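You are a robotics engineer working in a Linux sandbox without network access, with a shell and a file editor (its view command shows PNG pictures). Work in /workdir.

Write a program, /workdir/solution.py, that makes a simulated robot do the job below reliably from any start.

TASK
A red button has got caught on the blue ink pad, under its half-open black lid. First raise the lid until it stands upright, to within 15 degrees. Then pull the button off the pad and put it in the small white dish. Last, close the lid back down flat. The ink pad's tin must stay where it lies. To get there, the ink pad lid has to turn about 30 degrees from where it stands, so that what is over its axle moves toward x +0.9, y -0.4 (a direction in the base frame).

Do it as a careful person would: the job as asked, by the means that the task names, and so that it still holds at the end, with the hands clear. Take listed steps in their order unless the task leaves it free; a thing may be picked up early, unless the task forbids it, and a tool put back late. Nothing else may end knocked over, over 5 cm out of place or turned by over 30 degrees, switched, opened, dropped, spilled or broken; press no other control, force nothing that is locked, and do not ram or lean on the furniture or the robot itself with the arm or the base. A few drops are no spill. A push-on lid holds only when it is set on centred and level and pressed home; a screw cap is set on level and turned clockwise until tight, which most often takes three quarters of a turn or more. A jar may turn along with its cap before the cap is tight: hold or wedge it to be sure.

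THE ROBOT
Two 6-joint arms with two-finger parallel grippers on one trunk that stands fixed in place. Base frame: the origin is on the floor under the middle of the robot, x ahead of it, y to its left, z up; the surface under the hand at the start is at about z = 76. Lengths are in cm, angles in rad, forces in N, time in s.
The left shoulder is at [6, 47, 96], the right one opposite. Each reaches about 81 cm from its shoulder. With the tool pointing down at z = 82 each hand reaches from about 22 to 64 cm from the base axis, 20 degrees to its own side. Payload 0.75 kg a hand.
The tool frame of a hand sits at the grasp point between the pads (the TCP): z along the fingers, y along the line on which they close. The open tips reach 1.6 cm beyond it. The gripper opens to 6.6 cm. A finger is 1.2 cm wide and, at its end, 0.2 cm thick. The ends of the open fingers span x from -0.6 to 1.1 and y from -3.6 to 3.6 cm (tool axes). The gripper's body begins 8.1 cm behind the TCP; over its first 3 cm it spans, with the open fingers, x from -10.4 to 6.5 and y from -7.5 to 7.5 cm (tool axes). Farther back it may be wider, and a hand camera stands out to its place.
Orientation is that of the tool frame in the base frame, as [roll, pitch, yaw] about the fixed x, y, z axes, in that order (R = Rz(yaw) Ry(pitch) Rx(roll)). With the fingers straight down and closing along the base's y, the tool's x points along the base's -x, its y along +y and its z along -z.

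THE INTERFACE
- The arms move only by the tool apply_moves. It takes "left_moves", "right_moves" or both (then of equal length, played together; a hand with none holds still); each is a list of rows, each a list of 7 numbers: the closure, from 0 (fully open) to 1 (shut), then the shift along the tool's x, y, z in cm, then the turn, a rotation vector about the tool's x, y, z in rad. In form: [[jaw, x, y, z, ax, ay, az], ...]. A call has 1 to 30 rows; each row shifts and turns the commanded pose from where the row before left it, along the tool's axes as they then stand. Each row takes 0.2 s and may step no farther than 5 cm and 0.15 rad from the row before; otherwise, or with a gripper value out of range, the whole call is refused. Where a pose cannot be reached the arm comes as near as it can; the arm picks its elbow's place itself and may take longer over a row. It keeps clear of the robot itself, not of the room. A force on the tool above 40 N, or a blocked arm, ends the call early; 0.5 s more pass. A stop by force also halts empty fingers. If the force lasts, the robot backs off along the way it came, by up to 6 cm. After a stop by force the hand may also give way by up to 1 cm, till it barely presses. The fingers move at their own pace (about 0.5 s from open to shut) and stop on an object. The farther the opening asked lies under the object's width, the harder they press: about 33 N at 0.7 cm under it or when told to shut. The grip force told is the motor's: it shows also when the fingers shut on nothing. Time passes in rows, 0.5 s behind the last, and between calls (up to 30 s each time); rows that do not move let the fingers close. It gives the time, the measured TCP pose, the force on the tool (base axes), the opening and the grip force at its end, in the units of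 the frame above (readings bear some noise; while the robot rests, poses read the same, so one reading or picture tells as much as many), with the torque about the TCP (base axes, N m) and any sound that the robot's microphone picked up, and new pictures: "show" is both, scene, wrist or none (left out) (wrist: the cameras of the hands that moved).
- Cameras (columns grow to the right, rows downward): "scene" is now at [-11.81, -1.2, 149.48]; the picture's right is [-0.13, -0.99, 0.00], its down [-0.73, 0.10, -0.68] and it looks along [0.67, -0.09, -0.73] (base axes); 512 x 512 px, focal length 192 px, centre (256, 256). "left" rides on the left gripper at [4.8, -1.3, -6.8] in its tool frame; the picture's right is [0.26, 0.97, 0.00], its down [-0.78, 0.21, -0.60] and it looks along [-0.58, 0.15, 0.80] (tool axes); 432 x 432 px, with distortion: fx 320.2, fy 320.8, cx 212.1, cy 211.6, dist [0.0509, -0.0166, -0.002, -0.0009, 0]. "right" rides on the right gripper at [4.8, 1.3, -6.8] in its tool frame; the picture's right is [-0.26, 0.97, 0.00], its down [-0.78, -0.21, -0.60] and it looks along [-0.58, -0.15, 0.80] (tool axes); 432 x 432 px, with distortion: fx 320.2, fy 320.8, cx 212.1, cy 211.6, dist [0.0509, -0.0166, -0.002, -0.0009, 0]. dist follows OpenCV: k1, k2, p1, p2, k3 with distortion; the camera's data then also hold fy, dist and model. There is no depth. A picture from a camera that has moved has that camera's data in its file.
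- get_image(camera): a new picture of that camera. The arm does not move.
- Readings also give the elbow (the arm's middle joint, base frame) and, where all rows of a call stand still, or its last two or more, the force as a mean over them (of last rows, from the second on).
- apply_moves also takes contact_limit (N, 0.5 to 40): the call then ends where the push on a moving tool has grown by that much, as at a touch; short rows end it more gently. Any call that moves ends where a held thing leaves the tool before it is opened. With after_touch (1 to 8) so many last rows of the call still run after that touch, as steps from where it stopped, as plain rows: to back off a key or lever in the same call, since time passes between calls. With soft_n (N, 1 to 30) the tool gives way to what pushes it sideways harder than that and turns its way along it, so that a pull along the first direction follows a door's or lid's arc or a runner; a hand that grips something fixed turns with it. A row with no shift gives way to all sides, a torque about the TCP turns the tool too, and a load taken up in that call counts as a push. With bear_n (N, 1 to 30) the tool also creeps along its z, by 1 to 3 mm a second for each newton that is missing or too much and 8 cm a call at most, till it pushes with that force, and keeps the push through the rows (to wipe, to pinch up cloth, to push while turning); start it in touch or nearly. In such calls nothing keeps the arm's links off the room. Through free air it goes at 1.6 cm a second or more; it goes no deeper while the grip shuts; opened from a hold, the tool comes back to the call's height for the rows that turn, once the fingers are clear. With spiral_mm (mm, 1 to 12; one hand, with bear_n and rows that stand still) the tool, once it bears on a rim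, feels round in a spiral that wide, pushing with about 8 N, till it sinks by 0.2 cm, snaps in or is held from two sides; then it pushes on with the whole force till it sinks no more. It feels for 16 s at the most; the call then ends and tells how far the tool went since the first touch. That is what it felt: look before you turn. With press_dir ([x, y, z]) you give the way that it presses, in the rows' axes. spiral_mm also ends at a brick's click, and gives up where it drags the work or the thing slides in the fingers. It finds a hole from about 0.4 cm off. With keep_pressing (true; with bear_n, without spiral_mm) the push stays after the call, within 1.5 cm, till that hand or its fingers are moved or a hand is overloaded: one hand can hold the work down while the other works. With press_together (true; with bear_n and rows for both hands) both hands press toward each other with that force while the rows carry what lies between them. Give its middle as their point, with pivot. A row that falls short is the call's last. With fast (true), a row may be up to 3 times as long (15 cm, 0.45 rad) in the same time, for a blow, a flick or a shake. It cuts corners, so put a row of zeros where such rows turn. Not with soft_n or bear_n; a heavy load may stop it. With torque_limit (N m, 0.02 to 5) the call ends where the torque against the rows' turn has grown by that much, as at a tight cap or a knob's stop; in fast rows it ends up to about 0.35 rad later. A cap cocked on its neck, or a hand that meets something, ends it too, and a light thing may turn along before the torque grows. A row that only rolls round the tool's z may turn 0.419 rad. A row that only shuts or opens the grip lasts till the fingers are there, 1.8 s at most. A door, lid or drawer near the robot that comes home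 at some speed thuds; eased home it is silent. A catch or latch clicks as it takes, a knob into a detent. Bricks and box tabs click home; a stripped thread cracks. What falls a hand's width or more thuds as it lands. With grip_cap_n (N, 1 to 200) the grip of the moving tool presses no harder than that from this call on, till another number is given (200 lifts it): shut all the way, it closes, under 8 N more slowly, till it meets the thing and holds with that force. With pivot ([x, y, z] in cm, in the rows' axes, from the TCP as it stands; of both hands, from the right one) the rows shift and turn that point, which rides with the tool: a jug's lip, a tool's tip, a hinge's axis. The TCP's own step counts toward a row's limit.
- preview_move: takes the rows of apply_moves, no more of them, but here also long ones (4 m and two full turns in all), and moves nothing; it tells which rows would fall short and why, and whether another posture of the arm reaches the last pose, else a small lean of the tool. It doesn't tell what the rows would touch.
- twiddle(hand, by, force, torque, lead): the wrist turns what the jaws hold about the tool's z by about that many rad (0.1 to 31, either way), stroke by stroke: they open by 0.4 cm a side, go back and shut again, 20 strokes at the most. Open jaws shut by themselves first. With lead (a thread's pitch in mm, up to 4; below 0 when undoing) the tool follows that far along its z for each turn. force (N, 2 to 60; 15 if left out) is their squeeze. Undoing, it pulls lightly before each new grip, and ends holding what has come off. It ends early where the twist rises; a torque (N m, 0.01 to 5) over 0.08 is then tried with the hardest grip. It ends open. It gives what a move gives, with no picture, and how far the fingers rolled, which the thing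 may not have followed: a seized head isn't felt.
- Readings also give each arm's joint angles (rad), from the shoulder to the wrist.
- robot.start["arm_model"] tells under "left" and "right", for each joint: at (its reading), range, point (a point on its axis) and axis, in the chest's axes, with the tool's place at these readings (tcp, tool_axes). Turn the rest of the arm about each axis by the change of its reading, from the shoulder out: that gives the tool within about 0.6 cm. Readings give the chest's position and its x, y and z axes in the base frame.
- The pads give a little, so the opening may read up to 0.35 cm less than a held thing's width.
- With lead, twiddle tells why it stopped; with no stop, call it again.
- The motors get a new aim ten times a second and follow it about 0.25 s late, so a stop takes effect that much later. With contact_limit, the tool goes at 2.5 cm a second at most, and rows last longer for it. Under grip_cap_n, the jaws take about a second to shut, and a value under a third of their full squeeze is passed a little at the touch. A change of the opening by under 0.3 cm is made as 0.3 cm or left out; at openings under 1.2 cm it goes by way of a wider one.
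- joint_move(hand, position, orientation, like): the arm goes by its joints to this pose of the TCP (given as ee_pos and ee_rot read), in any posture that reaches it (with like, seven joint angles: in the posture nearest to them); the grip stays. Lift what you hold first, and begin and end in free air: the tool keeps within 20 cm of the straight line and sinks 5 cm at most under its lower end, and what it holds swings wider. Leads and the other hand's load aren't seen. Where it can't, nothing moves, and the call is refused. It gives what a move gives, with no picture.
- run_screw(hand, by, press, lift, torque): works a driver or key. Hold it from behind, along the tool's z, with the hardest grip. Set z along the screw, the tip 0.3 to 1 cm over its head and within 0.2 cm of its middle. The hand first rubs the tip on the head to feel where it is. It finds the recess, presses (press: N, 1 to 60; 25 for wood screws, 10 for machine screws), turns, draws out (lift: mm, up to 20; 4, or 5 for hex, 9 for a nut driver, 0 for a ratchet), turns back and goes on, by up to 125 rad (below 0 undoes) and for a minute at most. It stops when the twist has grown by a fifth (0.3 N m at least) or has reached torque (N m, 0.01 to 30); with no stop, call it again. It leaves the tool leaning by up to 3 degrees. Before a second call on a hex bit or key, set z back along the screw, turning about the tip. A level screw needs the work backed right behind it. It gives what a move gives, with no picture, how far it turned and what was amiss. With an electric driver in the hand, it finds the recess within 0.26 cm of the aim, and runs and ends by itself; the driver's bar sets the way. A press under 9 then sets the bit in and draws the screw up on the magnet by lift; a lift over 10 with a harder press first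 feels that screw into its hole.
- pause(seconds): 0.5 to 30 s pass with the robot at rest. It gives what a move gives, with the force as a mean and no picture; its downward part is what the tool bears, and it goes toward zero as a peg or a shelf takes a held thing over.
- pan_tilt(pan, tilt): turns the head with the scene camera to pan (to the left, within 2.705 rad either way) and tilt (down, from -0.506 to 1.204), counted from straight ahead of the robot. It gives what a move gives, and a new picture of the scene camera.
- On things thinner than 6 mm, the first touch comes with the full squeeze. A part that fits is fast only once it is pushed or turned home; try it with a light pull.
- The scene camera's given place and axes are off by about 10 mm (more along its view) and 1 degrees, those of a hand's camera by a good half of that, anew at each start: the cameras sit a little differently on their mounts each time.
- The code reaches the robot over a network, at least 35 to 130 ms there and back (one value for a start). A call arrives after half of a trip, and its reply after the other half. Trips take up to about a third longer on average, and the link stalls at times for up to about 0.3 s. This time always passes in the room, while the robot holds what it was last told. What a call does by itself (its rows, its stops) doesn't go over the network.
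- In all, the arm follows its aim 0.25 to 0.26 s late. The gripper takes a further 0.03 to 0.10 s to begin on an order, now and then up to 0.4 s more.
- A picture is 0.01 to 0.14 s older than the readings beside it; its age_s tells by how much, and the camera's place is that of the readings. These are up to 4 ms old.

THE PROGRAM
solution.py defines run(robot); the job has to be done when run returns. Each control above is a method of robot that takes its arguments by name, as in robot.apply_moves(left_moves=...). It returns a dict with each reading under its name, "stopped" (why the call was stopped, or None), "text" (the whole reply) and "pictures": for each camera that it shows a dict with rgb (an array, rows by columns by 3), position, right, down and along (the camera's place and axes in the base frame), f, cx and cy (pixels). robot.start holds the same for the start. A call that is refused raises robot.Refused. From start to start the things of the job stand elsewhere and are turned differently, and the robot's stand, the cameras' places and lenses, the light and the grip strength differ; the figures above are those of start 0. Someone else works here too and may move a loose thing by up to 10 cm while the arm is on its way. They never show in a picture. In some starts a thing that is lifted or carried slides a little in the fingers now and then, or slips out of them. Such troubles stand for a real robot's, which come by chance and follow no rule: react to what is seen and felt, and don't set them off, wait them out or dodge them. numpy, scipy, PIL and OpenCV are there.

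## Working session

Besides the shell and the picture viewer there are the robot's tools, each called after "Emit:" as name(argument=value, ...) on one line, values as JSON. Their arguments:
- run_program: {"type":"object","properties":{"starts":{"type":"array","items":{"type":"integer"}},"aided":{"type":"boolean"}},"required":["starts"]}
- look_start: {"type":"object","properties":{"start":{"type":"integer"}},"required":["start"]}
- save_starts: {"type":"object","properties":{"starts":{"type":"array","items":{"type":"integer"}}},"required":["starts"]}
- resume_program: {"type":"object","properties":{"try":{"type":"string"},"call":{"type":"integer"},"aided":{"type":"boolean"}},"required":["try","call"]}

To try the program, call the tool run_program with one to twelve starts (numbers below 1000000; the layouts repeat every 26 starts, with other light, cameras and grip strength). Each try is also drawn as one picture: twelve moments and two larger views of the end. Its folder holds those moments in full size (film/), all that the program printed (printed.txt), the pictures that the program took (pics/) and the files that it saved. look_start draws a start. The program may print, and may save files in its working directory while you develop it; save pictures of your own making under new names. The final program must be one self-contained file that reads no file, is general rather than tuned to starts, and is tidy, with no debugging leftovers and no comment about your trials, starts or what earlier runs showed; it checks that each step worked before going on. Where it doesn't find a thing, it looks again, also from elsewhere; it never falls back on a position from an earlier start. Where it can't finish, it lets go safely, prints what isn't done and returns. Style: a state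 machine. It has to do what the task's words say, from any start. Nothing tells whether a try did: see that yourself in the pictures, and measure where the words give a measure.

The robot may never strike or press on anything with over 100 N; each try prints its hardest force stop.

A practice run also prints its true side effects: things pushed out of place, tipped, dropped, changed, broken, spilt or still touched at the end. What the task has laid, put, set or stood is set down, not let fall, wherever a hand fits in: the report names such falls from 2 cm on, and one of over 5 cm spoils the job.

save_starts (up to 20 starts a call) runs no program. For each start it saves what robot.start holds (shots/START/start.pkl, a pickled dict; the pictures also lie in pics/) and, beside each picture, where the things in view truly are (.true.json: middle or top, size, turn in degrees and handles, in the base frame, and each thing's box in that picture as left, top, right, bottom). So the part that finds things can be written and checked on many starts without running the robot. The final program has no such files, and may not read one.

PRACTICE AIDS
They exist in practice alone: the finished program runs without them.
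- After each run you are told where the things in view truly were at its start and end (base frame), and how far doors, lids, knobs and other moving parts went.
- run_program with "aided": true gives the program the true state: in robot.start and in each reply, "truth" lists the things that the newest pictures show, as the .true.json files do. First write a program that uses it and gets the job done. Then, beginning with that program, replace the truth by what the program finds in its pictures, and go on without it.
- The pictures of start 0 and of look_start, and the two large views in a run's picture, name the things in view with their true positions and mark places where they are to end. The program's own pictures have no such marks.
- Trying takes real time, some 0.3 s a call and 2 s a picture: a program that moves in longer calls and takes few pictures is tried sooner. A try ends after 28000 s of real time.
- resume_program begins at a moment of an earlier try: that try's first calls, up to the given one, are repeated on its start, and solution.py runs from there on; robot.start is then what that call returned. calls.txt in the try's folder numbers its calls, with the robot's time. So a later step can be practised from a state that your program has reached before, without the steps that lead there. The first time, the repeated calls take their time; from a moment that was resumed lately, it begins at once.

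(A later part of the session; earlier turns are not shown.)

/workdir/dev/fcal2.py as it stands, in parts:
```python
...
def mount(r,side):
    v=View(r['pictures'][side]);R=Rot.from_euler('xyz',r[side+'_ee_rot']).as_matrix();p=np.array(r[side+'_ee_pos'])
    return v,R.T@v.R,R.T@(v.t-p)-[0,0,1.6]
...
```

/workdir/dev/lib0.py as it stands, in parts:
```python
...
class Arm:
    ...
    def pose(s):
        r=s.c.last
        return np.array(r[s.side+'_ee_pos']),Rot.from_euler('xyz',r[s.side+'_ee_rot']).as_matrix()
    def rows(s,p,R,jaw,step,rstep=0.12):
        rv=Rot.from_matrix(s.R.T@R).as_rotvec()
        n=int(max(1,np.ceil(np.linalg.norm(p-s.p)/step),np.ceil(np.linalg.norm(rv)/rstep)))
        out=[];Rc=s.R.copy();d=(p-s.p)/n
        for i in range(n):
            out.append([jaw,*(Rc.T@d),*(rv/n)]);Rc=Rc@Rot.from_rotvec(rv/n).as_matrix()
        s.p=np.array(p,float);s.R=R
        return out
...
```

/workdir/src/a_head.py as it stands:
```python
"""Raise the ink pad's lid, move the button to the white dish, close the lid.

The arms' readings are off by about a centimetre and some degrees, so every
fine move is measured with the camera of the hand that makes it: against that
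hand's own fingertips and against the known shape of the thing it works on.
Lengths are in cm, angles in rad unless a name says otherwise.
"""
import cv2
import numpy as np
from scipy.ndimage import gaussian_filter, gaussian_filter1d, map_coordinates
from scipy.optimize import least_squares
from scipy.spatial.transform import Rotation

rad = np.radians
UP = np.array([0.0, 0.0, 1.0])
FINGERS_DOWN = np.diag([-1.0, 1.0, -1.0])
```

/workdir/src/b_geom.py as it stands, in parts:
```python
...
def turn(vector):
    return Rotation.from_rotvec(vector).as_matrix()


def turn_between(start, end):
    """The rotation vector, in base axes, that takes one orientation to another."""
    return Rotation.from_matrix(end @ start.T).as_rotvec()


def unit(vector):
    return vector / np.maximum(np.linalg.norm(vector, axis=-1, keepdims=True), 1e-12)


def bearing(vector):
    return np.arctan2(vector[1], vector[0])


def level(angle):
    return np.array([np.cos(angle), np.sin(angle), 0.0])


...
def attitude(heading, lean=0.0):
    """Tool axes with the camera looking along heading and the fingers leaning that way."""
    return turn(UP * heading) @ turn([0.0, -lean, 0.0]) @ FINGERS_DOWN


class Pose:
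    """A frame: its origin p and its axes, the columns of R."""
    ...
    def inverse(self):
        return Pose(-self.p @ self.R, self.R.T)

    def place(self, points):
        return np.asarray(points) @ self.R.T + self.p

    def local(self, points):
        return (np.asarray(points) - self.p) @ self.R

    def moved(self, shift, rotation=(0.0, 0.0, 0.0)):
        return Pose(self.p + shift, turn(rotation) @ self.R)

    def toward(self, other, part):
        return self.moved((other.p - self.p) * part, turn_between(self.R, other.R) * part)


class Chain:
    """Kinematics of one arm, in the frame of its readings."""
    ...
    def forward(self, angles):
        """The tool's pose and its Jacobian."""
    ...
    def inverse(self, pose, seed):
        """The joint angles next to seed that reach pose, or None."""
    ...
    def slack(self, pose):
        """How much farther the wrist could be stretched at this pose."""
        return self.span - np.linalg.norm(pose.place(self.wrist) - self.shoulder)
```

```bash
cd /workdir; cat > src/c_vision.py <<'E'

# ---------------------------------------------------------------- pictures

class View:
    """One picture, the pose of its camera, and the fingers that hide part of it."""

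    def __init__(self, picture, pose=None, fingers=None):
        self.rgb = gaussian_filter(picture["rgb"].astype(np.float32), (0.7, 0.7, 0))
        self.focal = np.array([picture["f"], picture.get("fy", picture["f"])], float)
        self.middle = np.array([picture["cx"], picture["cy"]], float)
        self.dist = np.array(picture.get("dist", np.zeros(5)), float)
        self.size = np.array(self.rgb.shape[1::-1])
        axes = np.column_stack([picture[key] for key in ("right", "down", "along")])
        self.pose = pose or Pose(picture["position"], Rotation.from_matrix(axes).as_matrix())
        self.fingers = fingers

    def pixels(self, points):
        """Where points, given in the camera's frame, lie in the picture."""
        flat = np.clip(points[..., :2] / np.maximum(points[..., 2:], 0.1), -2.0, 2.0)
        x, y = flat[..., 0], flat[..., 1]
        k1, k2, p1, p2, k3 = self.dist
        r = x * x + y * y
        gain = 1 + np.minimum(r, 1.5) * (k1 + np.minimum(r, 1.5) * (k2 + r * k3))
        return np.stack([x * gain + 2 * p1 * x * y + p2 * (r + 2 * x * x),
                         y * gain + p1 * (r + 2 * y * y) + 2 * p2 * x * y], -1) * self.focal + self.middle

    def rays(self, pixels):
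        """The rays, in the camera's frame, through these pixels."""
        pixels = np.asarray(pixels, float)
        rays = np.concatenate([(pixels - self.middle) / self.focal, np.ones_like(pixels[..., :1])], -1)
        for _ in range(4):
            rays[..., :2] += (pixels - self.pixels(rays)) / self.focal
        return rays

    def on_level(self, pixels, height):
        """Where the rays through these pixels meet a level plane."""
        rays = self.rays(pixels) @ self.pose.R.T
        return self.pose.p + rays * (height - self.pose.p[2]) / np.minimum(rays[..., 2:], -1e-3)

    def sees(self, points, margin=4.0):
        """Which points, given in the camera's frame, are in the picture and clear of the fingers."""
        pixels = self.pixels(points)
        seen = (points[..., 2] > 1) & ((pixels > margin) & (pixels < self.size - 1 - margin)).all(-1)
        if self.fingers is not None:
            seen &= ~self.fingers.hide(points, margin / self.focal[0])
        return seen

    def blobs(self, mask, smallest):
        """The pixels of each connected patch of a mask, the largest first."""
        count, labels, stats, _ = cv2.connectedComponentsWithStats(mask.astype(np.uint8))
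        order = sorted(range(1, count), key=lambda i: -stats[i, cv2.CC_STAT_AREA])
        return [np.argwhere(labels == i)[:, ::-1] for i in order[:12] if stats[i, cv2.CC_STAT_AREA] >= smallest]


def sample(image, pixels):
    return map_coordinates(image, [pixels[..., 1], pixels[..., 0]], order=1, mode="nearest")


def outline_in(view, model, params):
    """The visible part of a model's outline: which of its points, where, and their normals.

    model.points gives each point with a neighbour along the outline; model.sides
    tells on which side of it one of model.images is brighter, and which image.
    """
    points = model.points(params)
    side, image = model.sides(params)
    chosen = np.flatnonzero((side != 0) & view.sees(points[0]))
    here, ahead = view.pixels(points[:, chosen])
    normals = unit((ahead - here)[:, ::-1] * [-1, 1]) * side[chosen, None]
    return chosen, here, normals, image[chosen]


def profiles(model, here, normals, image, offsets):
    pixels = here[:, None] + normals[:, None] * np.asarray(offsets)[:, None]
    values = np.zeros(pixels.shape[:2])
    for i, channel in enumerate(model.images):
        values[image == i] = sample(channel, pixels[image == i])
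    return values


class Fit:
    """A model's parameters, moved from a guess until its outline lies on the picture's edges.

    spread is how far each may be off the guess; reaches are the search widths in
    pixels, round by round. support is the share of the outline that found an edge.
    """

    def __init__(self, view, model, guess, spread, reaches):
        self.view, self.model = view, model
        self.guess, self.spread = np.array(guess, float), np.array(spread, float)
        self.params, self.support, self.count = self.guess.copy(), 0.0, 0
        for reach in reaches:
            self.improve(reach)

    def improve(self, reach):
        chosen, here, normals, image = outline_in(self.view, self.model, self.params)
        self.support, self.count = 0.0, 0
        if len(chosen) < 10:
            return
        offsets = np.arange(-reach - 2, reach + 2.1, 0.25)
        slope = 4 * gaussian_filter1d(profiles(self.model, here, normals, image, offsets), 2.5, order=1)
        slope, offsets = slope[:, 6:-6], offsets[6:-6]
        best = (slope * np.exp(-0.3 * (offsets / reach) ** 2)).argmax(1)
        found = (slope[np.arange(len(best)), best] > self.model.faintest) & (best > 0) & (best < len(offsets) - 1)
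        if found.sum() < 10:
            return
        edges, normals = (here + normals * offsets[best, None])[found], normals[found]

        def misses(params):
            return ((self.view.pixels(self.model.points(params)[0, chosen[found]]) - edges) * normals).sum(1)

        scale = max(reach / 3, 0.6)
        for _ in range(4):
            miss = misses(self.params)
            slopes = np.array([misses(self.params + step) - miss for step in np.diag(self.spread * 1e-3)]).T * 1e3
            weights = 0.15 / (scale ** 2 + miss ** 2)
            normal = slopes.T @ (slopes * weights[:, None]) + np.eye(len(self.params))
            pull = slopes.T @ (miss * weights) + (self.params - self.guess) / self.spread
            self.params = self.params - np.linalg.solve(normal, pull) * self.spread
        self.count = int((np.abs(misses(self.params)) < 1.5).sum())
        self.support = self.count / len(chosen)


# ---------------------------------------------------------------- the fingers

class Fingers:
    """The outline of the fingertips; the parameters are the camera's place in the tip frame."""

    faintest = 3.0

    def __init__(self, view, mount, opening):
        self.mount, self.images = mount, [view.rgb[..., 0]]
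        b, t, s1, s2, s3, s4 = FINGER
        y = opening / 2
        self.lines = np.array([[[b, y, 0], [-b, y, 0]],
                               [[-b, y, 0], [-b - 2 * s1, y + 2 * s4, -2]],
                               [[b + 1.5 * s2, y + t + 1.5 * s3, -1.5], [b, y + t, 0]]])
        self.lines = np.concatenate([self.lines, self.lines[:, ::-1] * [1, -1, 1]])
        parts = np.linspace(0.12, 0.88, 14)[None, None, :, None] + np.array([0, 0.01])[:, None, None, None]
        start, end = self.lines[:, :1], self.lines[:, 1:]
        self.outline = (start + (end - start) * parts).reshape(2, -1, 3)

    def points(self, params):
        return (self.outline - params[..., None, None, :]) @ self.mount.R

    def sides(self, params):
        count = self.outline.shape[1]
        return np.ones(count), np.zeros(count, int)

    def hide(self, points, margin):
        lines = self.mount.local(self.lines)
        outside = unit(points) @ unit(np.cross(lines[:, 0], lines[:, 1])).T > margin
        return ~outside[..., :3].any(-1) | ~outside[..., 3:].any(-1)


def find_fingers(view, mount, opening):
    """Fit the fingertips in a picture of a camera that may sit a few cm off its mount."""
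    model = Fingers(view, mount, opening)
    _, _, normals, _ = outline_in(view, model, mount.p)
    across, deep = np.arange(-1.8, 1.81, 0.12), np.arange(-3.2, 3.21, 0.2)
    shifts = np.stack(np.meshgrid(across, across, deep), -1).reshape(-1, 3) @ mount.R.T
    here, ahead = np.moveaxis(view.pixels(model.points(mount.p + shifts)[:, :, ::3]), 1, 0)
    normals = unit((ahead - here)[..., ::-1] * [-1, 1])
    image = np.log(model.images[0] + 20)
    contrast = sample(image, here + 5 * normals) - sample(image, here - 5 * normals)
    best = np.clip(contrast, -0.5, 0.5).sum(1).argmax()
    return Fit(view, model, mount.p + shifts[best], [0.5] * 3, (8, 4, 2, 2))


# ---------------------------------------------------------------- the ink pad

def lid_frame(angle):
    """The lid in the pad's frame: from the hinge, with -x along the lid and z out of its top."""
    return Pose(HINGE, turn([0.0, angle, 0.0]))


class InkPad:
    """The outline of the tin, felt and lid.

    The parameters are a shift and a turn of the camera, and the lid's angle. The
    pad's frame lies on the table under its middle, with x toward the hinge.
    """

    faintest = 3.0
    BACKGROUND, BLACK, BLUE = 0, 1, 2

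    def __init__(self, view, pad):
        self.camera = pad.inverse() * view.pose
        self.pixel = 1 / view.focal[0]
        self.images = [view.rgb[..., 0], view.rgb[..., 2] - view.rgb[..., 0]]
        self.boxes = np.array([TIN, FELT, LID])
        points, ways, owners = [], [], []
        for owner, (low, high) in enumerate(self.boxes):
            for axis in range(3):
                count = int((high[axis] - low[axis]) / 0.25)
                for picks in ((0, 0), (0, 1), (1, 0), (1, 1)):
                    edge = np.tile(np.where(np.insert(picks, axis, 0), high, low), (count, 1))
                    edge[:, axis] += (np.arange(count) + 0.5) / count * (high[axis] - low[axis])
                    points.extend(edge)
                    ways += [np.eye(3)[axis]] * count
                    owners += [owner] * count
        self.outline = np.array([points, np.array(points) + 0.01 * np.array(ways)])
        self.owners = np.array(owners)

    def camera_at(self, params):
        return self.camera.moved(params[:3], params[3:6])

    def points(self, params):
        points = np.where((self.owners == 2)[:, None], lid_frame(params[6]).place(self.outline), self.outline)
        return self.camera_at(params).local(points)

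    def first_hit(self, params, rays):
        """The colour that each ray from the camera meets first, and how far off."""
        camera = self.camera_at(params)
        distances = []
        for frame, box in zip((camera, camera, lid_frame(params[6]).inverse() * camera), self.boxes):
            walls = (box[:, None] - frame.p) / (rays @ frame.R.T + 1e-12)
            near, far = walls.min(0).max(1), walls.max(0).min(1)
            distances.append(np.where((near < far) & (near > 0), near, np.inf))
        distances.append(np.full(len(rays), 1e6))
        colours = np.array([self.BLACK, self.BLUE, self.BLACK, self.BACKGROUND])
        return colours[np.argmin(distances, 0)], np.min(distances, 0)

    def sides(self, params):
        here, ahead = self.points(params)
        rays, across = unit(here), unit(np.cross(here, ahead))
        in_front = self.first_hit(params, rays)[1] > np.linalg.norm(here, axis=1) - 0.02
        far_back, back, front, far_front = (
            self.first_hit(params, rays + across * self.pixel * k)[0] for k in (-3, -0.2, 0.2, 3))
        other = np.where(back == self.BLACK, front, back)
        usable = in_front & (far_back == back) & (far_front == front) & ((back == self.BLACK) != (front == self.BLACK))
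        usable &= (other == self.BLUE) == ((self.owners == 1) & (self.outline[0, :, 2] == FELT[1][2]))
        usable &= (other == self.BLUE) | (self.owners != 1)
        return np.where(back == self.BLACK, 1, -1) * usable, (other == self.BLUE).astype(int)

    def likeliest_angle(self, view, params, angles):
        """The lid angle whose outline meets the strongest edges."""
        scores = []
        for angle in angles:
            chosen, here, normals, image = outline_in(view, self, np.r_[params[:6], angle])
            dark, bright = np.log(20 + np.abs(profiles(self, here, normals, image, [-2.0, 2.0]))).T
            scores.append(np.clip(bright - dark, -0.5, 0.7)[self.owners[chosen] == 2].sum())
        return angles[int(np.argmax(scores))]

E
cat > src/a2_const.py <<'E'
FINGER = [0.47, 0.3, 0.37, 0.2, 0.45, 0.1]
TIN = [[-3.6, -5.5, 0.0], [3.6, 5.5, 0.8]]
FELT = [[-3.2, -5.1, 0.8], [3.2, 5.1, 1.2]]
LID = [[-7.35, -5.5, 0.0], [-0.15, 5.5, 0.8]]
HINGE = [3.75, 0.0, 0.8]
E
cat > dev/load.py <<'E'
import glob,pickle,json
for f in ('a_head','a2_const','b_geom','c_vision'): exec(compile(open(f'/workdir/src/{f}.py').read(),f,'exec'))
np.set_printoptions(precision=2,suppress=True,linewidth=170)
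def tip_of(r,side): return Pose(r[side+'_ee_pos'],Rotation.from_euler('xyz',r[side+'_ee_rot']).as_matrix())*Pose([0,0,1.6],np.eye(3))
def mount_of(r,side): return tip_of(r,side).inverse()*View(r['pictures'][side]).pose
def overlay(view,model,params,z=2,gamma=.7):
    im=cv2.resize((255*(view.rgb/255.)**gamma).astype(np.uint8),None,fx=z,fy=z,interpolation=cv2.INTER_CUBIC)
    ch,here,n,img=outline_in(view,model,params)
    for p,m in zip(here,n):
        cv2.line(im,tuple(np.int32(((p+.5)*z-.5)*16)),tuple(np.int32(((p+m*2+.5)*z-.5)*16)),(0,255,0),1,cv2.LINE_AA,4)
    return im
def sheet(ims,cols,out='/workdir/my/m.png'):
    ims=list(ims)
    while len(ims)%cols: ims.append(ims[0]*0)
    cv2.imwrite(out,np.vstack([np.hstack(ims[i:i+cols]) for i in range(0,len(ims),cols)])[:,:,::-1])
E
cat > dev/t_f.py <<'E'
exec(open('/workdir/dev/load.py').read())
import time
log=pickle.load(open('runs/006_start1/log.pkl','rb'))
items=[]
for tag,r in log:
    if tag[0]=='f':
        side=list(r['pictures'])[0];v=View(r['pictures'][side]);m=mount_of(log[0][1],side);w=r[side+'_gripper_width']
        t=time.time();f=find_fingers(v,m,w);print(side,w,f.params-m.p,f.support,round(time.time()-t,2));items.append((side,v,m,w,f))
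x=np.r_[FINGER,items[0][4].params,items[5][4].params]
for it in range(3):
    obs=[]
    for side,v,m,w,f in items:
        FINGER=x[:6];p=x[6:9] if side=='right' else x[9:];mod=Fingers(v,m,w)
        ch,here,n,img=outline_in(v,mod,p);o=np.arange(-4,4.1,.125);s=gaussian_filter1d(profiles(mod,here,n,img,o),5,order=1);obs.append((ch,here+n*o[s.argmax(1),None],n))
    def res(x):
        global FINGER;FINGER=x[:6]
        return np.concatenate([((v.pixels(Fingers(v,m,w).points(x[6:9] if side=='right' else x[9:])[0,ch])-e)*n).sum(1) for (side,v,m,w,f),(ch,e,n) in zip(items,obs)])
    x=least_squares(res,x,loss='soft_l1',f_scale=.3).x;print(x.round(3).tolist(),res(x).std())
FINGER=x[:6]
print(res(x).reshape(10,6,14).mean(2))
for side,v,m,w,f in items: print(side,w,find_fingers(v,m,w).params-m.p)
E
python3 dev/t_f.py
```

```text
right 6.6 [-1.26 -0.9   1.41] 1.0 1.41
right 5.5 [-1.26 -0.89  1.41] 1.0 0.81
right 4.4 [-1.26 -0.89  1.4 ] 1.0 0.76
right 3.3 [-1.25 -0.89  1.39] 1.0 1.07
right 2.2 [-1.24 -0.89  1.38] 1.0 0.79
left 6.6 [-0.65  0.09  0.06] 1.0 1.08
left 5.5 [-0.65  0.09  0.06] 1.0 0.77
left 4.4 [-0.64  0.09  0.06] 1.0 0.77
left 3.3 [-0.63  0.09  0.06] 1.0 1.18
left 2.2 [-0.62  0.08  0.05] 1.0 0.62
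[0.481, 0.297, 0.344, 0.209, 0.412, 0.095, 3.476, 0.399, -7.044, 4.207, -1.188, -8.325] 0.29256882727565675
[0.482, 0.293, 0.345, 0.208, 0.416, 0.095, 3.476, 0.399, -7.044, 4.206, -1.188, -8.325] 0.29071749807755953
[0.482, 0.291, 0.345, 0.207, 0.418, 0.095, 3.475, 0.399, -7.044, 4.206, -1.188, -8.325] 0.2928464863823621Traceback (most recent call last):
  File "/workdir/dev/t_f.py", line 20, in <module>
    print(res(x).reshape(10,6,14).mean(2))
          ~~~~~~~~~~~~~~^^^^^^^^^
ValueError: cannot reshape array of size 831 into shape (10,6,14)
```

```bash
cd /workdir; sed -i 's/^FINGER = .*/FINGER = [0.48, 0.29, 0.345, 0.207, 0.418, 0.095]/' src/a2_const.py; cat > dev/t_f2.py <<'E'
exec(open('/workdir/dev/load.py').read())
A=[];ims=[]
for s in range(40):
    r=pickle.load(open(f'shots/{s}/start.pkl','rb'))
    for side in('left','right'):
        v=View(r['pictures'][side]);m=mount_of(r,side);f=find_fingers(v,m,r[side+'_gripper_width'])
        A.append(np.r_[(f.params-m.p)@m.R,f.support,v.focal[0],m.p])
        if f.support<.85: print(s,side,A[-1]);ims.append(overlay(v,f.model,f.params,1))
A=np.array(A);print(A.mean(0),A.std(0),A.min(0),A.max(0),sep='\n')
if ims: sheet(ims[:8],4)
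E
python3 dev/t_f2.py
cat > dev/t_p.py <<'E'
exec(open('/workdir/dev/load.py').read())
log=pickle.load(open('runs/005_start0/log.pkl','rb'))
r=log[1][1];m=mount_of(log[0][1],'right');f=find_fingers(View(r['pictures']['right']),m,6.59);print(f.params-m.p,f.support);m=Pose(f.params,m.R)
pad=Pose([40.5,-10,76],turn(UP*rad(-25)))
V=[];g=np.r_[-1,.4,.2,rad([3,-1,1.4])]
for tag,r in log[1:]:
    if tag in('a92','a97','a84','over','behind') or tag[0]=='c' or (tag[0]=='[' and len(V)>10) or r['time_s']>55:continue
    v=View(r['pictures']['right']);v.fingers=Fingers(v,m,r['right_gripper_width'])
    ang=rad([t for t in r['truth'] if t['name']=='ink pad lid'][0]['now'])
    mod=InkPad(v,pad);f=Fit(v,mod,np.r_[g,ang],[1,1,1,.05,.05,.05,1e-4],(12,6,3,2));V.append([tag,v,f.params,r])
def setd(x):
    global TIN,FELT,LID
    TIN=[[-3.6,-5.5,0],[3.6,5.5,x[0]]];FELT=[[-x[1],-x[2],x[0]],[x[1],x[2],1.2]];LID=[[-x[3],-x[4],x[5]],[-x[6],x[4],x[7]]]
D=np.array([.8,3.2,5.1,7.35,5.5,0,.15,.8])
import builtins
for it in range(4):
    setd(D);obs=[]
    for w in V:
        mod=InkPad(w[1],pad);f=Fit(w[1],mod,w[2],[1,1,1,.05,.05,.05,1e-4],(4,2));w[2]=f.params
        ch,here,n,img=outline_in(w[1],mod,w[2]);o=np.arange(-3,3.1,.125);s=gaussian_filter1d(profiles(mod,here,n,img,o),5,order=1)*8;k=s.argmax(1);ok=(s.max(1)>4)&(k>2)&(k<len(o)-3)
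        B=mod.boxes[mod.owners];rel=(mod.outline-B[:,0])/(B[:,1]-B[:,0])
        obs.append((mod,rel,ch[ok],(here+n*o[k,None])[ok],n[ok]))
    def res(x):
        setd(x[:8]);out=[(x[:8]-D)*5]
        for i,(w,(mod,rel,ch,e,n)) in enumerate(zip(V,obs)):
            B=np.array([TIN,FELT,LID])[mod.owners];mod.outline=B[:,0]+rel*(B[:,1]-B[:,0])
            out.append(((w[1].pixels(mod.points(np.r_[x[8+6*i:14+6*i],w[2][6]])[0,ch])-e)*n).sum(1))
        return np.concatenate(out)
    x=least_squares(res,np.r_[D,np.concatenate([w[2][:6] for w in V])],loss='cauchy',f_scale=.5,max_nfev=8).x;D=x[:8];print(D,np.median(abs(res(x))))
    for i,w in enumerate(V): w[2][:6]=x[8+6*i:14+6*i]
setd(D);ims=[]
for tag,v,p,r in V:
    mod=InkPad(v,pad);f=Fit(v,mod,p,[1,1,1,.05,.05,.05,.1],(4,2,2));tp=mod.camera_at(f.params)*m.inverse();rd=pad.inverse()*tip_of(r,'right')
    print(f'{tag:13s}','tip',tp.p-rd.p,'rot',np.degrees(turn_between(rd.R,tp.R)),'lid',np.degrees([f.params[6],p[6],mod.likeliest_angle(v,p,rad(np.arange(0,131,3)))]),f.count,round(f.support,2))
    ims.append(overlay(v,mod,f.params))
sheet([ims[1],ims[9]],2)
E
python3 dev/t_p.py
```

```text
0 left [  0.17  -0.06  -0.24   0.79 320.2    4.69  -1.31  -8.4 ]
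1 left [ -0.08   0.47   0.43   0.8  320.2    4.84  -1.28  -8.39]
2 left [ -0.04   0.72   1.01   0.77 320.2    4.83  -1.27  -8.4 ]
3 left [  0.01   0.47   0.37   0.71 320.2    4.8   -1.17  -8.4 ]
4 left [ -0.28  -0.08  -0.41   0.85 320.2    4.83  -1.21  -8.41]
4 right [  0.05   0.24   0.48   0.7  320.2    4.73   1.24  -8.42]
5 left [ -0.3    0.36  -1.8    0.44 320.2    4.82  -1.33  -8.4 ]
6 left [ -0.32   0.1    0.28   0.7  320.2    4.71  -1.35  -8.41]
7 right [ -0.05  -0.17  -0.28   0.77 320.2    4.75   1.32  -8.42]
8 right [  0.75   0.66  -0.45   0.77 320.2    4.78   1.21  -8.44]
9 left [ -0.19  -0.21  -1.3    0.82 320.2    4.68  -1.3   -8.33]
9 right [  0.36   0.14  -0.18   0.74 320.2    4.81   1.23  -8.42]
10 left [  0.71   0.86  -0.37   0.81 320.2    4.81  -1.21  -8.4 ]
11 left [  0.05   0.86   0.61   0.7  320.2    4.83  -1.33  -8.42]
11 right [ -0.58   0.05   0.79   0.65 320.2    4.76   1.29  -8.42]
12 left [ -0.35   0.17   0.5    0.45 320.2    4.73  -1.2   -8.39]
12 right [ -0.17   0.65   0.51   0.81 320.2    4.74   1.25  -8.43]
13 left [  0.13   0.55   0.45   0.7  320.2    4.75  -1.23  -8.4 ]
14 left [ -0.2    0.05   0.76   0.8  320.2    4.71  -1.18  -8.42]
15 right [  0.44   0.34   0.93   0.74 320.2    4.76   1.33  -8.43]
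16 left [  0.19   0.34   1.03   0.85 320.2    4.66  -1.27  -8.4 ]
16 right [  0.54   0.44   0.38   0.79 320.2    4.77   1.27  -8.42]
17 left [ -0.21   0.22   0.86   0.7  320.2    4.73  -1.33  -8.37]
17 right [ -0.66   0.64   0.15   0.82 320.2    4.8    1.26  -8.43]
18 left [ -0.17  -0.27   1.07   0.65 320.2    4.75  -1.32  -8.4 ]
18 right [  0.32   0.38   0.84   0.82 320.2    4.81   1.27  -8.4 ]
20 left [ -0.25   0.35   0.3    0.85 320.2    4.65  -1.26  -8.38]
20 right [ -0.54  -0.06  -0.23   0.76 320.2    4.77   1.2   -8.42]
21 right [  0.25   0.8    0.34   0.67 320.2    4.78   1.25  -8.41]
22 left [  0.73   0.04   0.79   0.67 320.2    4.68  -1.32  -8.41]
23 left [ -0.34   0.23   0.78   0.7  320.2    4.73  -1.24  -8.38]
24 left [  0.79   0.23   1.37   0.67 320.2    4.71  -1.3   -8.41]
25 left [ -0.13   0.23   0.22   0.83 320.2    4.69  -1.25  -8.42]
26 right [ -0.13  -0.28  -0.87   0.67 320.2    4.83   1.27  -8.4 ]
27 left [ -0.3    0.74  -0.07   0.58 320.2    4.76  -1.17  -8.38]
28 right [  0.59   1.08  -0.25   0.65 320.2    4.75   1.24  -8.39]
29 left [  0.63  -0.32  -0.53   0.7  320.2    4.78  -1.24  -8.4 ]
29 right [  0.02  -0.06   1.33   0.85 320.2    4.72   1.25  -8.43]
30 left [  0.75   0.71   0.79   0.7  320.2    4.81  -1.28  -8.39]
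31 left [  0.26   0.28  -0.08   0.77 320.2    4.72  -1.34  -8.38]
32 left [ -0.18   0.01   0.     0.83 320.2    4.77  -1.19  -8.43]
33 left [ -0.09  -0.15   0.19   0.82 320.2    4.71  -1.33  -8.41]
33 right [  2.02   0.58  -2.86   0.67 320.2    4.82   1.26  -8.42]
34 left [  0.11   0.15  -0.45   0.75 320.2    4.69  -1.28  -8.39]
35 left [  0.31   0.76   1.46   0.67 320.2    4.84  -1.29  -8.39]
35 right [ -0.21   0.05   1.61   0.83 320.2    4.76   1.31  -8.43]
37 left [  0.22  -0.02  -0.18   0.64 320.2    4.79  -1.31  -8.41]
37 right [  0.2    0.68   0.68   0.7  320.2    4.79   1.29  -8.45]
38 left [  0.47   0.81  -0.4    0.7  320.2    4.7   -1.22  -8.4 ]
39 left [ -0.04   0.06   0.36   0.76 320.2    4.72  -1.32  -8.4 ]
[  0.08   0.3    0.27   0.79 320.2    4.75  -0.01  -8.41]
[0.41 0.35 0.86 0.1  0.   0.06 1.26 0.05]
[ -0.66  -0.33  -2.86   0.44 320.2    4.46  -1.35  -8.46]
[  2.02   1.08   2.02   0.96 320.2    4.84   1.33  -8.05]
[-0.23  0.46 -0.15] 1.0
[0.81 3.14 5.05 7.37 5.52 0.04 0.11 0.78] 0.1579777841591748
[0.83 3.1  5.04 7.4  5.53 0.04 0.14 0.78] 0.1509367479949961
[0.83 3.06 5.04 7.4  5.53 0.04 0.14 0.77] 0.14710131365816775
[0.83 3.12 5.04 7.4  5.53 0.04 0.14 0.78] 0.14877363554800505
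v2            tip [-1.18  0.66  0.11] rot [ 2.64 -1.08  1.38] lid [59.63 59.7  60.  ] 298 0.99
v3            tip [-1.01  0.6   0.16] rot [ 2.64 -0.92  1.42] lid [59.81 59.7  60.  ] 257 0.99
pre           tip [-2.02  0.57  0.6 ] rot [ 1.74 -2.05  2.17] lid [60.79 59.7  57.  ] 87 0.6
a60           tip [-1.28  0.63 -0.01] rot [ 2.2  -0.73  2.47] lid [ 59.68  59.7  105.  ] 125 0.84
a68           tip [-1.26  0.66  0.04] rot [ 2.23 -0.4   2.65] lid [59.93 59.7  75.  ] 128 0.89
a76           tip [-1.23  0.64  0.03] rot [ 2.28 -0.31  2.55] lid [66.76 66.6  63.  ] 149 0.88
back          tip [-1.28  0.72 -0.01] rot [ 2.21 -0.4   2.47] lid [89.6 89.6 90. ] 271 0.9
v2            tip [-1.32  0.69 -0.08] rot [ 2.48 -1.95  1.43] lid [89.3 89.6 87. ] 232 0.89
v3            tip [-1.15  0.69  0.06] rot [ 2.36 -1.72  1.31] lid [89.27 89.6  96.  ] 227 0.87
v4            tip [-0.93  0.59  0.08] rot [ 2.53 -1.32  1.35] lid [89.5 89.6 90. ] 228 0.88
[0, 0, -0.2]  tip [-0.94  0.61  0.07] rot [ 2.62 -1.48  1.36] lid [89.48 89.6  90.  ] 227 0.89
```

View /workdir/my/m.png

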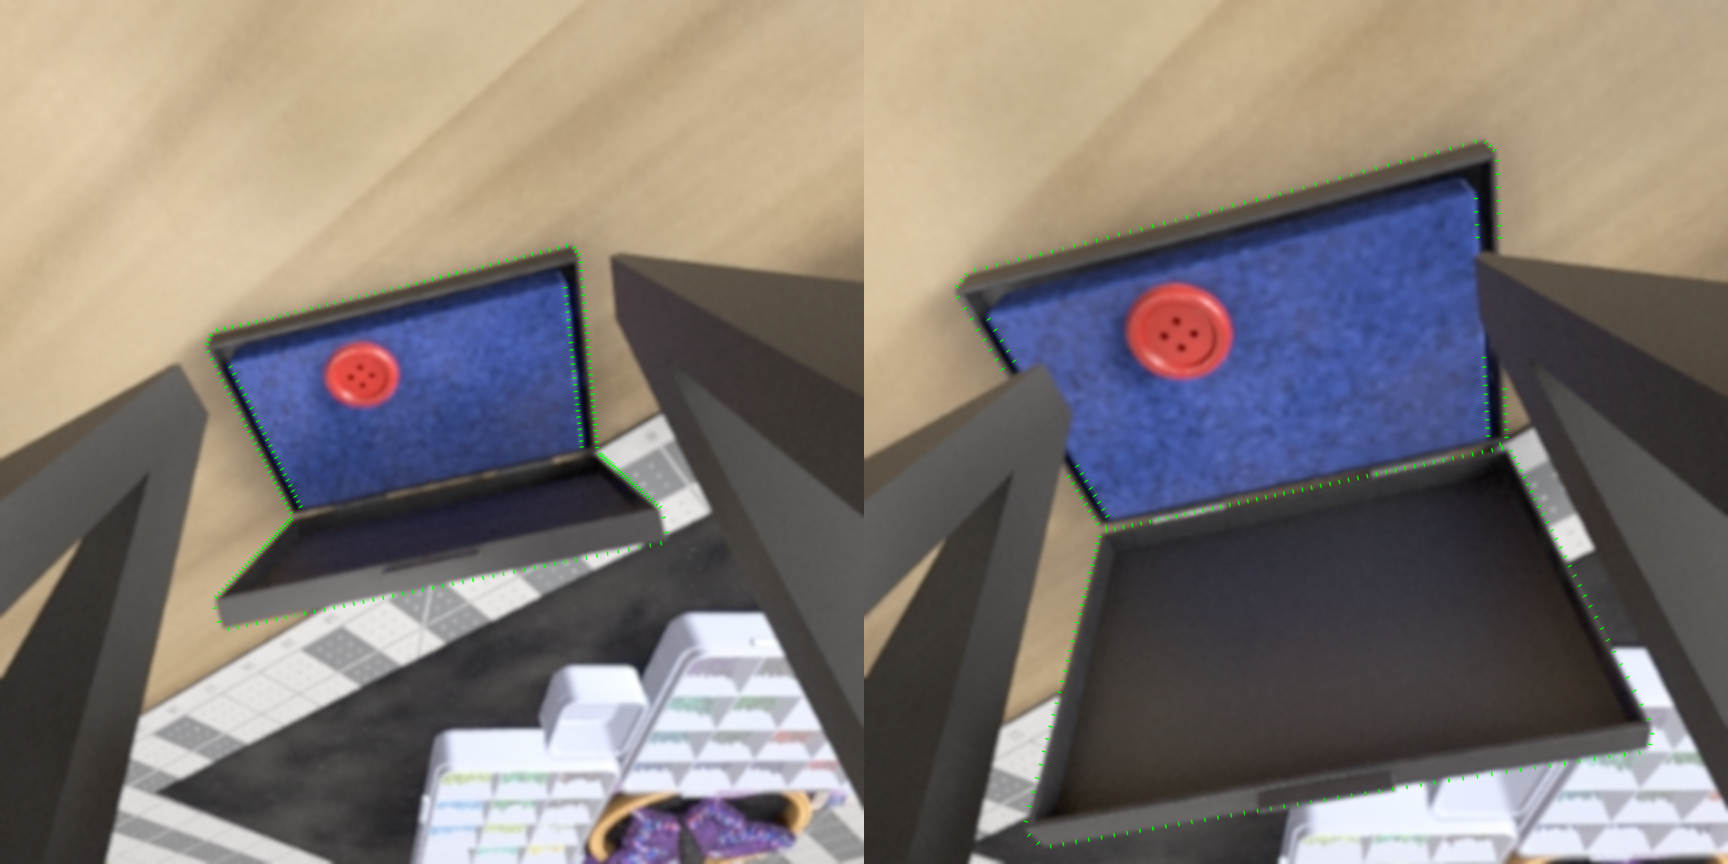

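```bash
cd /workdir; cat > src/a2_const.py <<'E'
TIP = [0.39, 0.0, 1.6]
FINGER = [0.48, 0.29, 0.345, 0.207, 0.418, 0.095]
TIN = [[-3.6, -5.5, 0.0], [3.6, 5.5, 0.82]]
FELT = [[-3.15, -5.05, 0.82], [3.15, 5.05, 1.2]]
LID = [[-7.38, -5.52, 0.03], [-0.14, 5.52, 0.78]]
HINGE = [3.75, 0.0, 0.8]
FULL_OPENING = 6.6
E
python3 - <<'E'
s=open('/workdir/src/c_vision.py').read()
a=s.index("        far_back, back, front, far_front = (");b=s.index("    def likeliest_angle")
s=s[:a]+'''        colours = np.array([self.first_hit(params, rays + across * self.pixel * k)[0] for k in (-5, -0.2, 0.2, 5)])
        on_felt = self.owners == 1
        bright = colours == np.where(on_felt, self.BLUE, self.BACKGROUND)
        side = (bright[2:].all(0) & ~bright[:2].any(0)).astype(int) - (bright[:2].all(0) & ~bright[2:].any(0))
        return side * (in_front & (~on_felt | (self.outline[0, :, 2] == FELT[1][2]))), on_felt.astype(int)

'''+s[b:]
open('/workdir/src/c_vision.py','w').write(s)
E
sed -i 's/Pose(\[0,0,1.6\],np.eye(3))/Pose(TIP,np.eye(3))/' dev/load.py
sed -i 's/^D=np.array.*/D=np.array([.82,3.15,5.05,7.38,5.52,.03,.14,.78])/' dev/t_p.py; python3 dev/t_p.py
cat > dev/arm3.py <<'E'
import pickle
np.set_printoptions(precision=2, suppress=True, linewidth=170)
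class Lag:
    def __init__(s):
        s.x=np.array([[0,4],[12,19],[-4,9],[1,3],[6,5],[0,4]])*1e-3
        s.P=np.array([np.diag([a,b])**2 for a,b in np.array([[3,1.5],[8,5],[8,4],[4,2],[6,2],[3,2]])*1e-3])
    def at(s,way): return s.x[:,0]-s.x[:,1]*way
    def doubt(s,mid,half=0):
        s.P[:,0,0]+=np.square(mid);s.P[:,1,1]+=np.square(half)
    def learn(s,j,way,lag):
        h=np.array([1,-way]);g=s.P[j]@h/(h@s.P[j]@h+2e-3**2);s.x[j]+=g*(lag-h@s.x[j]);s.P[j]-=np.outer(g,h@s.P[j])
class Hand:
    def __init__(s,robot,side,ctx):
        s.robot,s.side,s.c=robot,side,ctx;st=robot.start
        s.chain=Chain(st['arm_model'][side],Pose(st['chest position'],np.transpose(st['chest axes'])))
        s.note(st);s.aim=s.read;s.qa=s.q.copy();s.jaw=0.;s.lag=Lag()
    def note(s,r):
        s.r=r;s.c.last=r
        s.read=Pose(r[s.side+'_ee_pos'],Rotation.from_euler('xyz',r[s.side+'_ee_rot']).as_matrix())
        seed=np.array(r[s.side+'_joint angles'])[s.chain.joints]
        q=s.chain.inverse(s.read,seed);s.q=seed if q is None else q
    def go(s,goal,step=3.,jaw=None,tag='',hold=0,**kw):
        if jaw is not None:s.jaw=jaw
        n=int(max(1,np.ceil(np.linalg.norm(goal.p-s.read.p)/step),np.ceil(np.linalg.norm(turn_between(s.read.R,goal.R))/.09)))
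        q=s.q;rows=[];run=np.zeros(6);q0=s.q.copy()
        small=np.array([.7,.7,1.2,2,2,3])*1e-3
        for k in range(1,n+1):
            q1=s.chain.inverse(s.read.toward(goal,k/n),q)
            if q1 is None: print('unreachable',tag);break
            d=q1-q;q=q1
            run=np.where(d*run>=0,run+d,d)
            way=np.sign(run)*(abs(run)>small)
            s.qa=q-s.lag.at(way);aim=s.chain.forward(s.qa)[0];rel=s.aim.inverse()*aim;s.aim=aim
            rows.append([float(x) for x in (s.jaw,*rel.p,*Rotation.from_matrix(rel.R).as_rotvec())])
        rows+=[[s.jaw,0,0,0,0,0,0]]*hold
        r=s.robot.apply_moves(**{s.side+'_moves':rows},**kw);s.note(r)
        e=s.q-s.qa;moved=(way!=0)&((abs(run)>5e-3)|((s.q-q0)*way>1e-3))
        far=np.abs(s.q-q0)[:5].max();s.lag.doubt(np.array([.3,1,1,.3,.6,.3])*(1e-3+.015*far),np.array([.3,1,1,.3,.5,.3])*(3e-4+.005*far))
        for j in np.flatnonzero(moved): s.lag.learn(j,way[j],e[j])
        print(f'{tag:10s}',s.side[0],'err',s.read.p-goal.p,np.degrees(turn_between(goal.R,s.read.R)),'run',np.round(run*1e3).astype(int),'lag',np.round(e*1e3).astype(int),r['stopped'] or '')
        s.c.keep(r,tag);return r
class Ctx:
    def __init__(s,robot):
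        s.robot=robot;s.last=robot.start;s.log=[];s.keep(robot.start,'start')
    def keep(s,r,tag):
        if r.get('pictures'): s.log.append((tag,dict(r)))
    def truth(s): return {x['name']:x for x in s.last.get('truth',[])}
    def save(s): pickle.dump(s.log,open('log.pkl','wb'))
E
cat > dev/e4.py <<'E'
def run(robot):
    c=Ctx(robot);L=Hand(robot,'left',c);R=Hand(robot,'right',c)
    T=c.truth();P=np.array(T['ink pad']['centre']);Dp=np.array(T['white bead dish']['centre'])
    def tip(p,Q): return Pose(np.array(p)-Q@TIP,Q)
    park={L:Pose([26,30,97],attitude(0,rad(-15))),R:Pose([26,-32,97],attitude(0,rad(-15)))}
    L.go(park[L],tag='park',show='wrist');R.go(park[R],tag='park',show='both')
    for H in (R,L):
        for h,lean,back,z in ((-25,0,16,20),(-25,0,10,12.5),(-25,0,7,10),(-25,0,10,12.5),(-25,20,12,10),(-25,-15,4,12),(15,0,10,12.5),(45,15,13,12),(-55,0,10,12.5),(-55,20,14,11),(-25,0,10,12.5)):
            g=tip(np.r_[P[:2],76+z]-back*level(rad(h)),attitude(rad(h),rad(lean)))
            if H.chain.slack(g)<1.2: continue
            H.go(g,hold=1,show='wrist',tag=f'p{h}_{lean}_{back}')
        h=bearing(Dp-H.chain.shoulder)
        for back,z,w in ((12,94,6.6),(7,88,6.6),(5,83,2.2),(0,82,2.2)):
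            for lean in range(0,60,2):
                g=tip(np.r_[Dp[:2],z]-back*level(h),attitude(h,rad(lean)))
                if H.chain.slack(g)>1.5:break
            if lean>30:continue
            H.go(g,jaw=1-w/6.6,hold=2,show='wrist',tag=f'd{back}_{z}_{lean}')
        H.go(H.read.moved([0,0,8]),jaw=0)
        H.go(park[H],jaw=0,tag='park')
    c.save()
E
cat src/a_head.py src/a2_const.py src/b_geom.py dev/arm3.py dev/e4.py > solution.py
```

```text
[ 0.16  0.46 -0.15] 1.0
[0.84 3.12 5.04 7.41 5.53 0.03 0.13 0.77] 0.15677068726449273
[0.83 3.12 5.04 7.4  5.53 0.03 0.13 0.77] 0.14562443062225958
[0.83 3.12 5.04 7.4  5.53 0.03 0.13 0.77] 0.14460268563140022
[0.83 3.12 5.04 7.4  5.53 0.03 0.13 0.77] 0.1452340755746268
v2            tip [-0.78  0.67  0.1 ] rot [ 2.63 -1.07  1.37] lid [59.66 59.7  60.  ] 298 0.99
v3            tip [-0.63  0.6   0.14] rot [ 2.66 -1.06  1.44] lid [59.8 59.7 60. ] 297 0.99
pre           tip [-1.04  0.7   0.08] rot [ 2.06 -0.82  2.4 ] lid [59.59 59.7  54.  ] 151 0.85
a60           tip [-0.9   0.63  0.12] rot [ 2.22 -0.67  2.48] lid [59.72 59.7  54.  ] 159 0.87
a68           tip [-0.89  0.62  0.18] rot [ 2.52 -0.39  2.64] lid [60.02 59.7  54.  ] 145 0.9
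a76           tip [-0.88  0.63  0.16] rot [ 2.36 -0.42  2.59] lid [66.74 66.6  63.  ] 145 0.88
back          tip [-0.92  0.72  0.11] rot [ 2.21 -0.57  2.48] lid [89.58 89.6  90.  ] 266 0.9
v2            tip [-0.86  0.67  0.01] rot [ 2.59 -1.46  1.42] lid [89.22 89.6  87.  ] 275 0.92
v3            tip [-0.71  0.68  0.11] rot [ 2.44 -1.32  1.3 ] lid [89.39 89.6  93.  ] 267 0.89
v4            tip [-0.53  0.59  0.08] rot [ 2.56 -1.29  1.36] lid [89.52 89.6  90.  ] 231 0.91
[0, 0, -0.2]  tip [-0.54  0.61  0.07] rot [ 2.64 -1.43  1.36] lid [89.49 89.6  90.  ] 224 0.9
```

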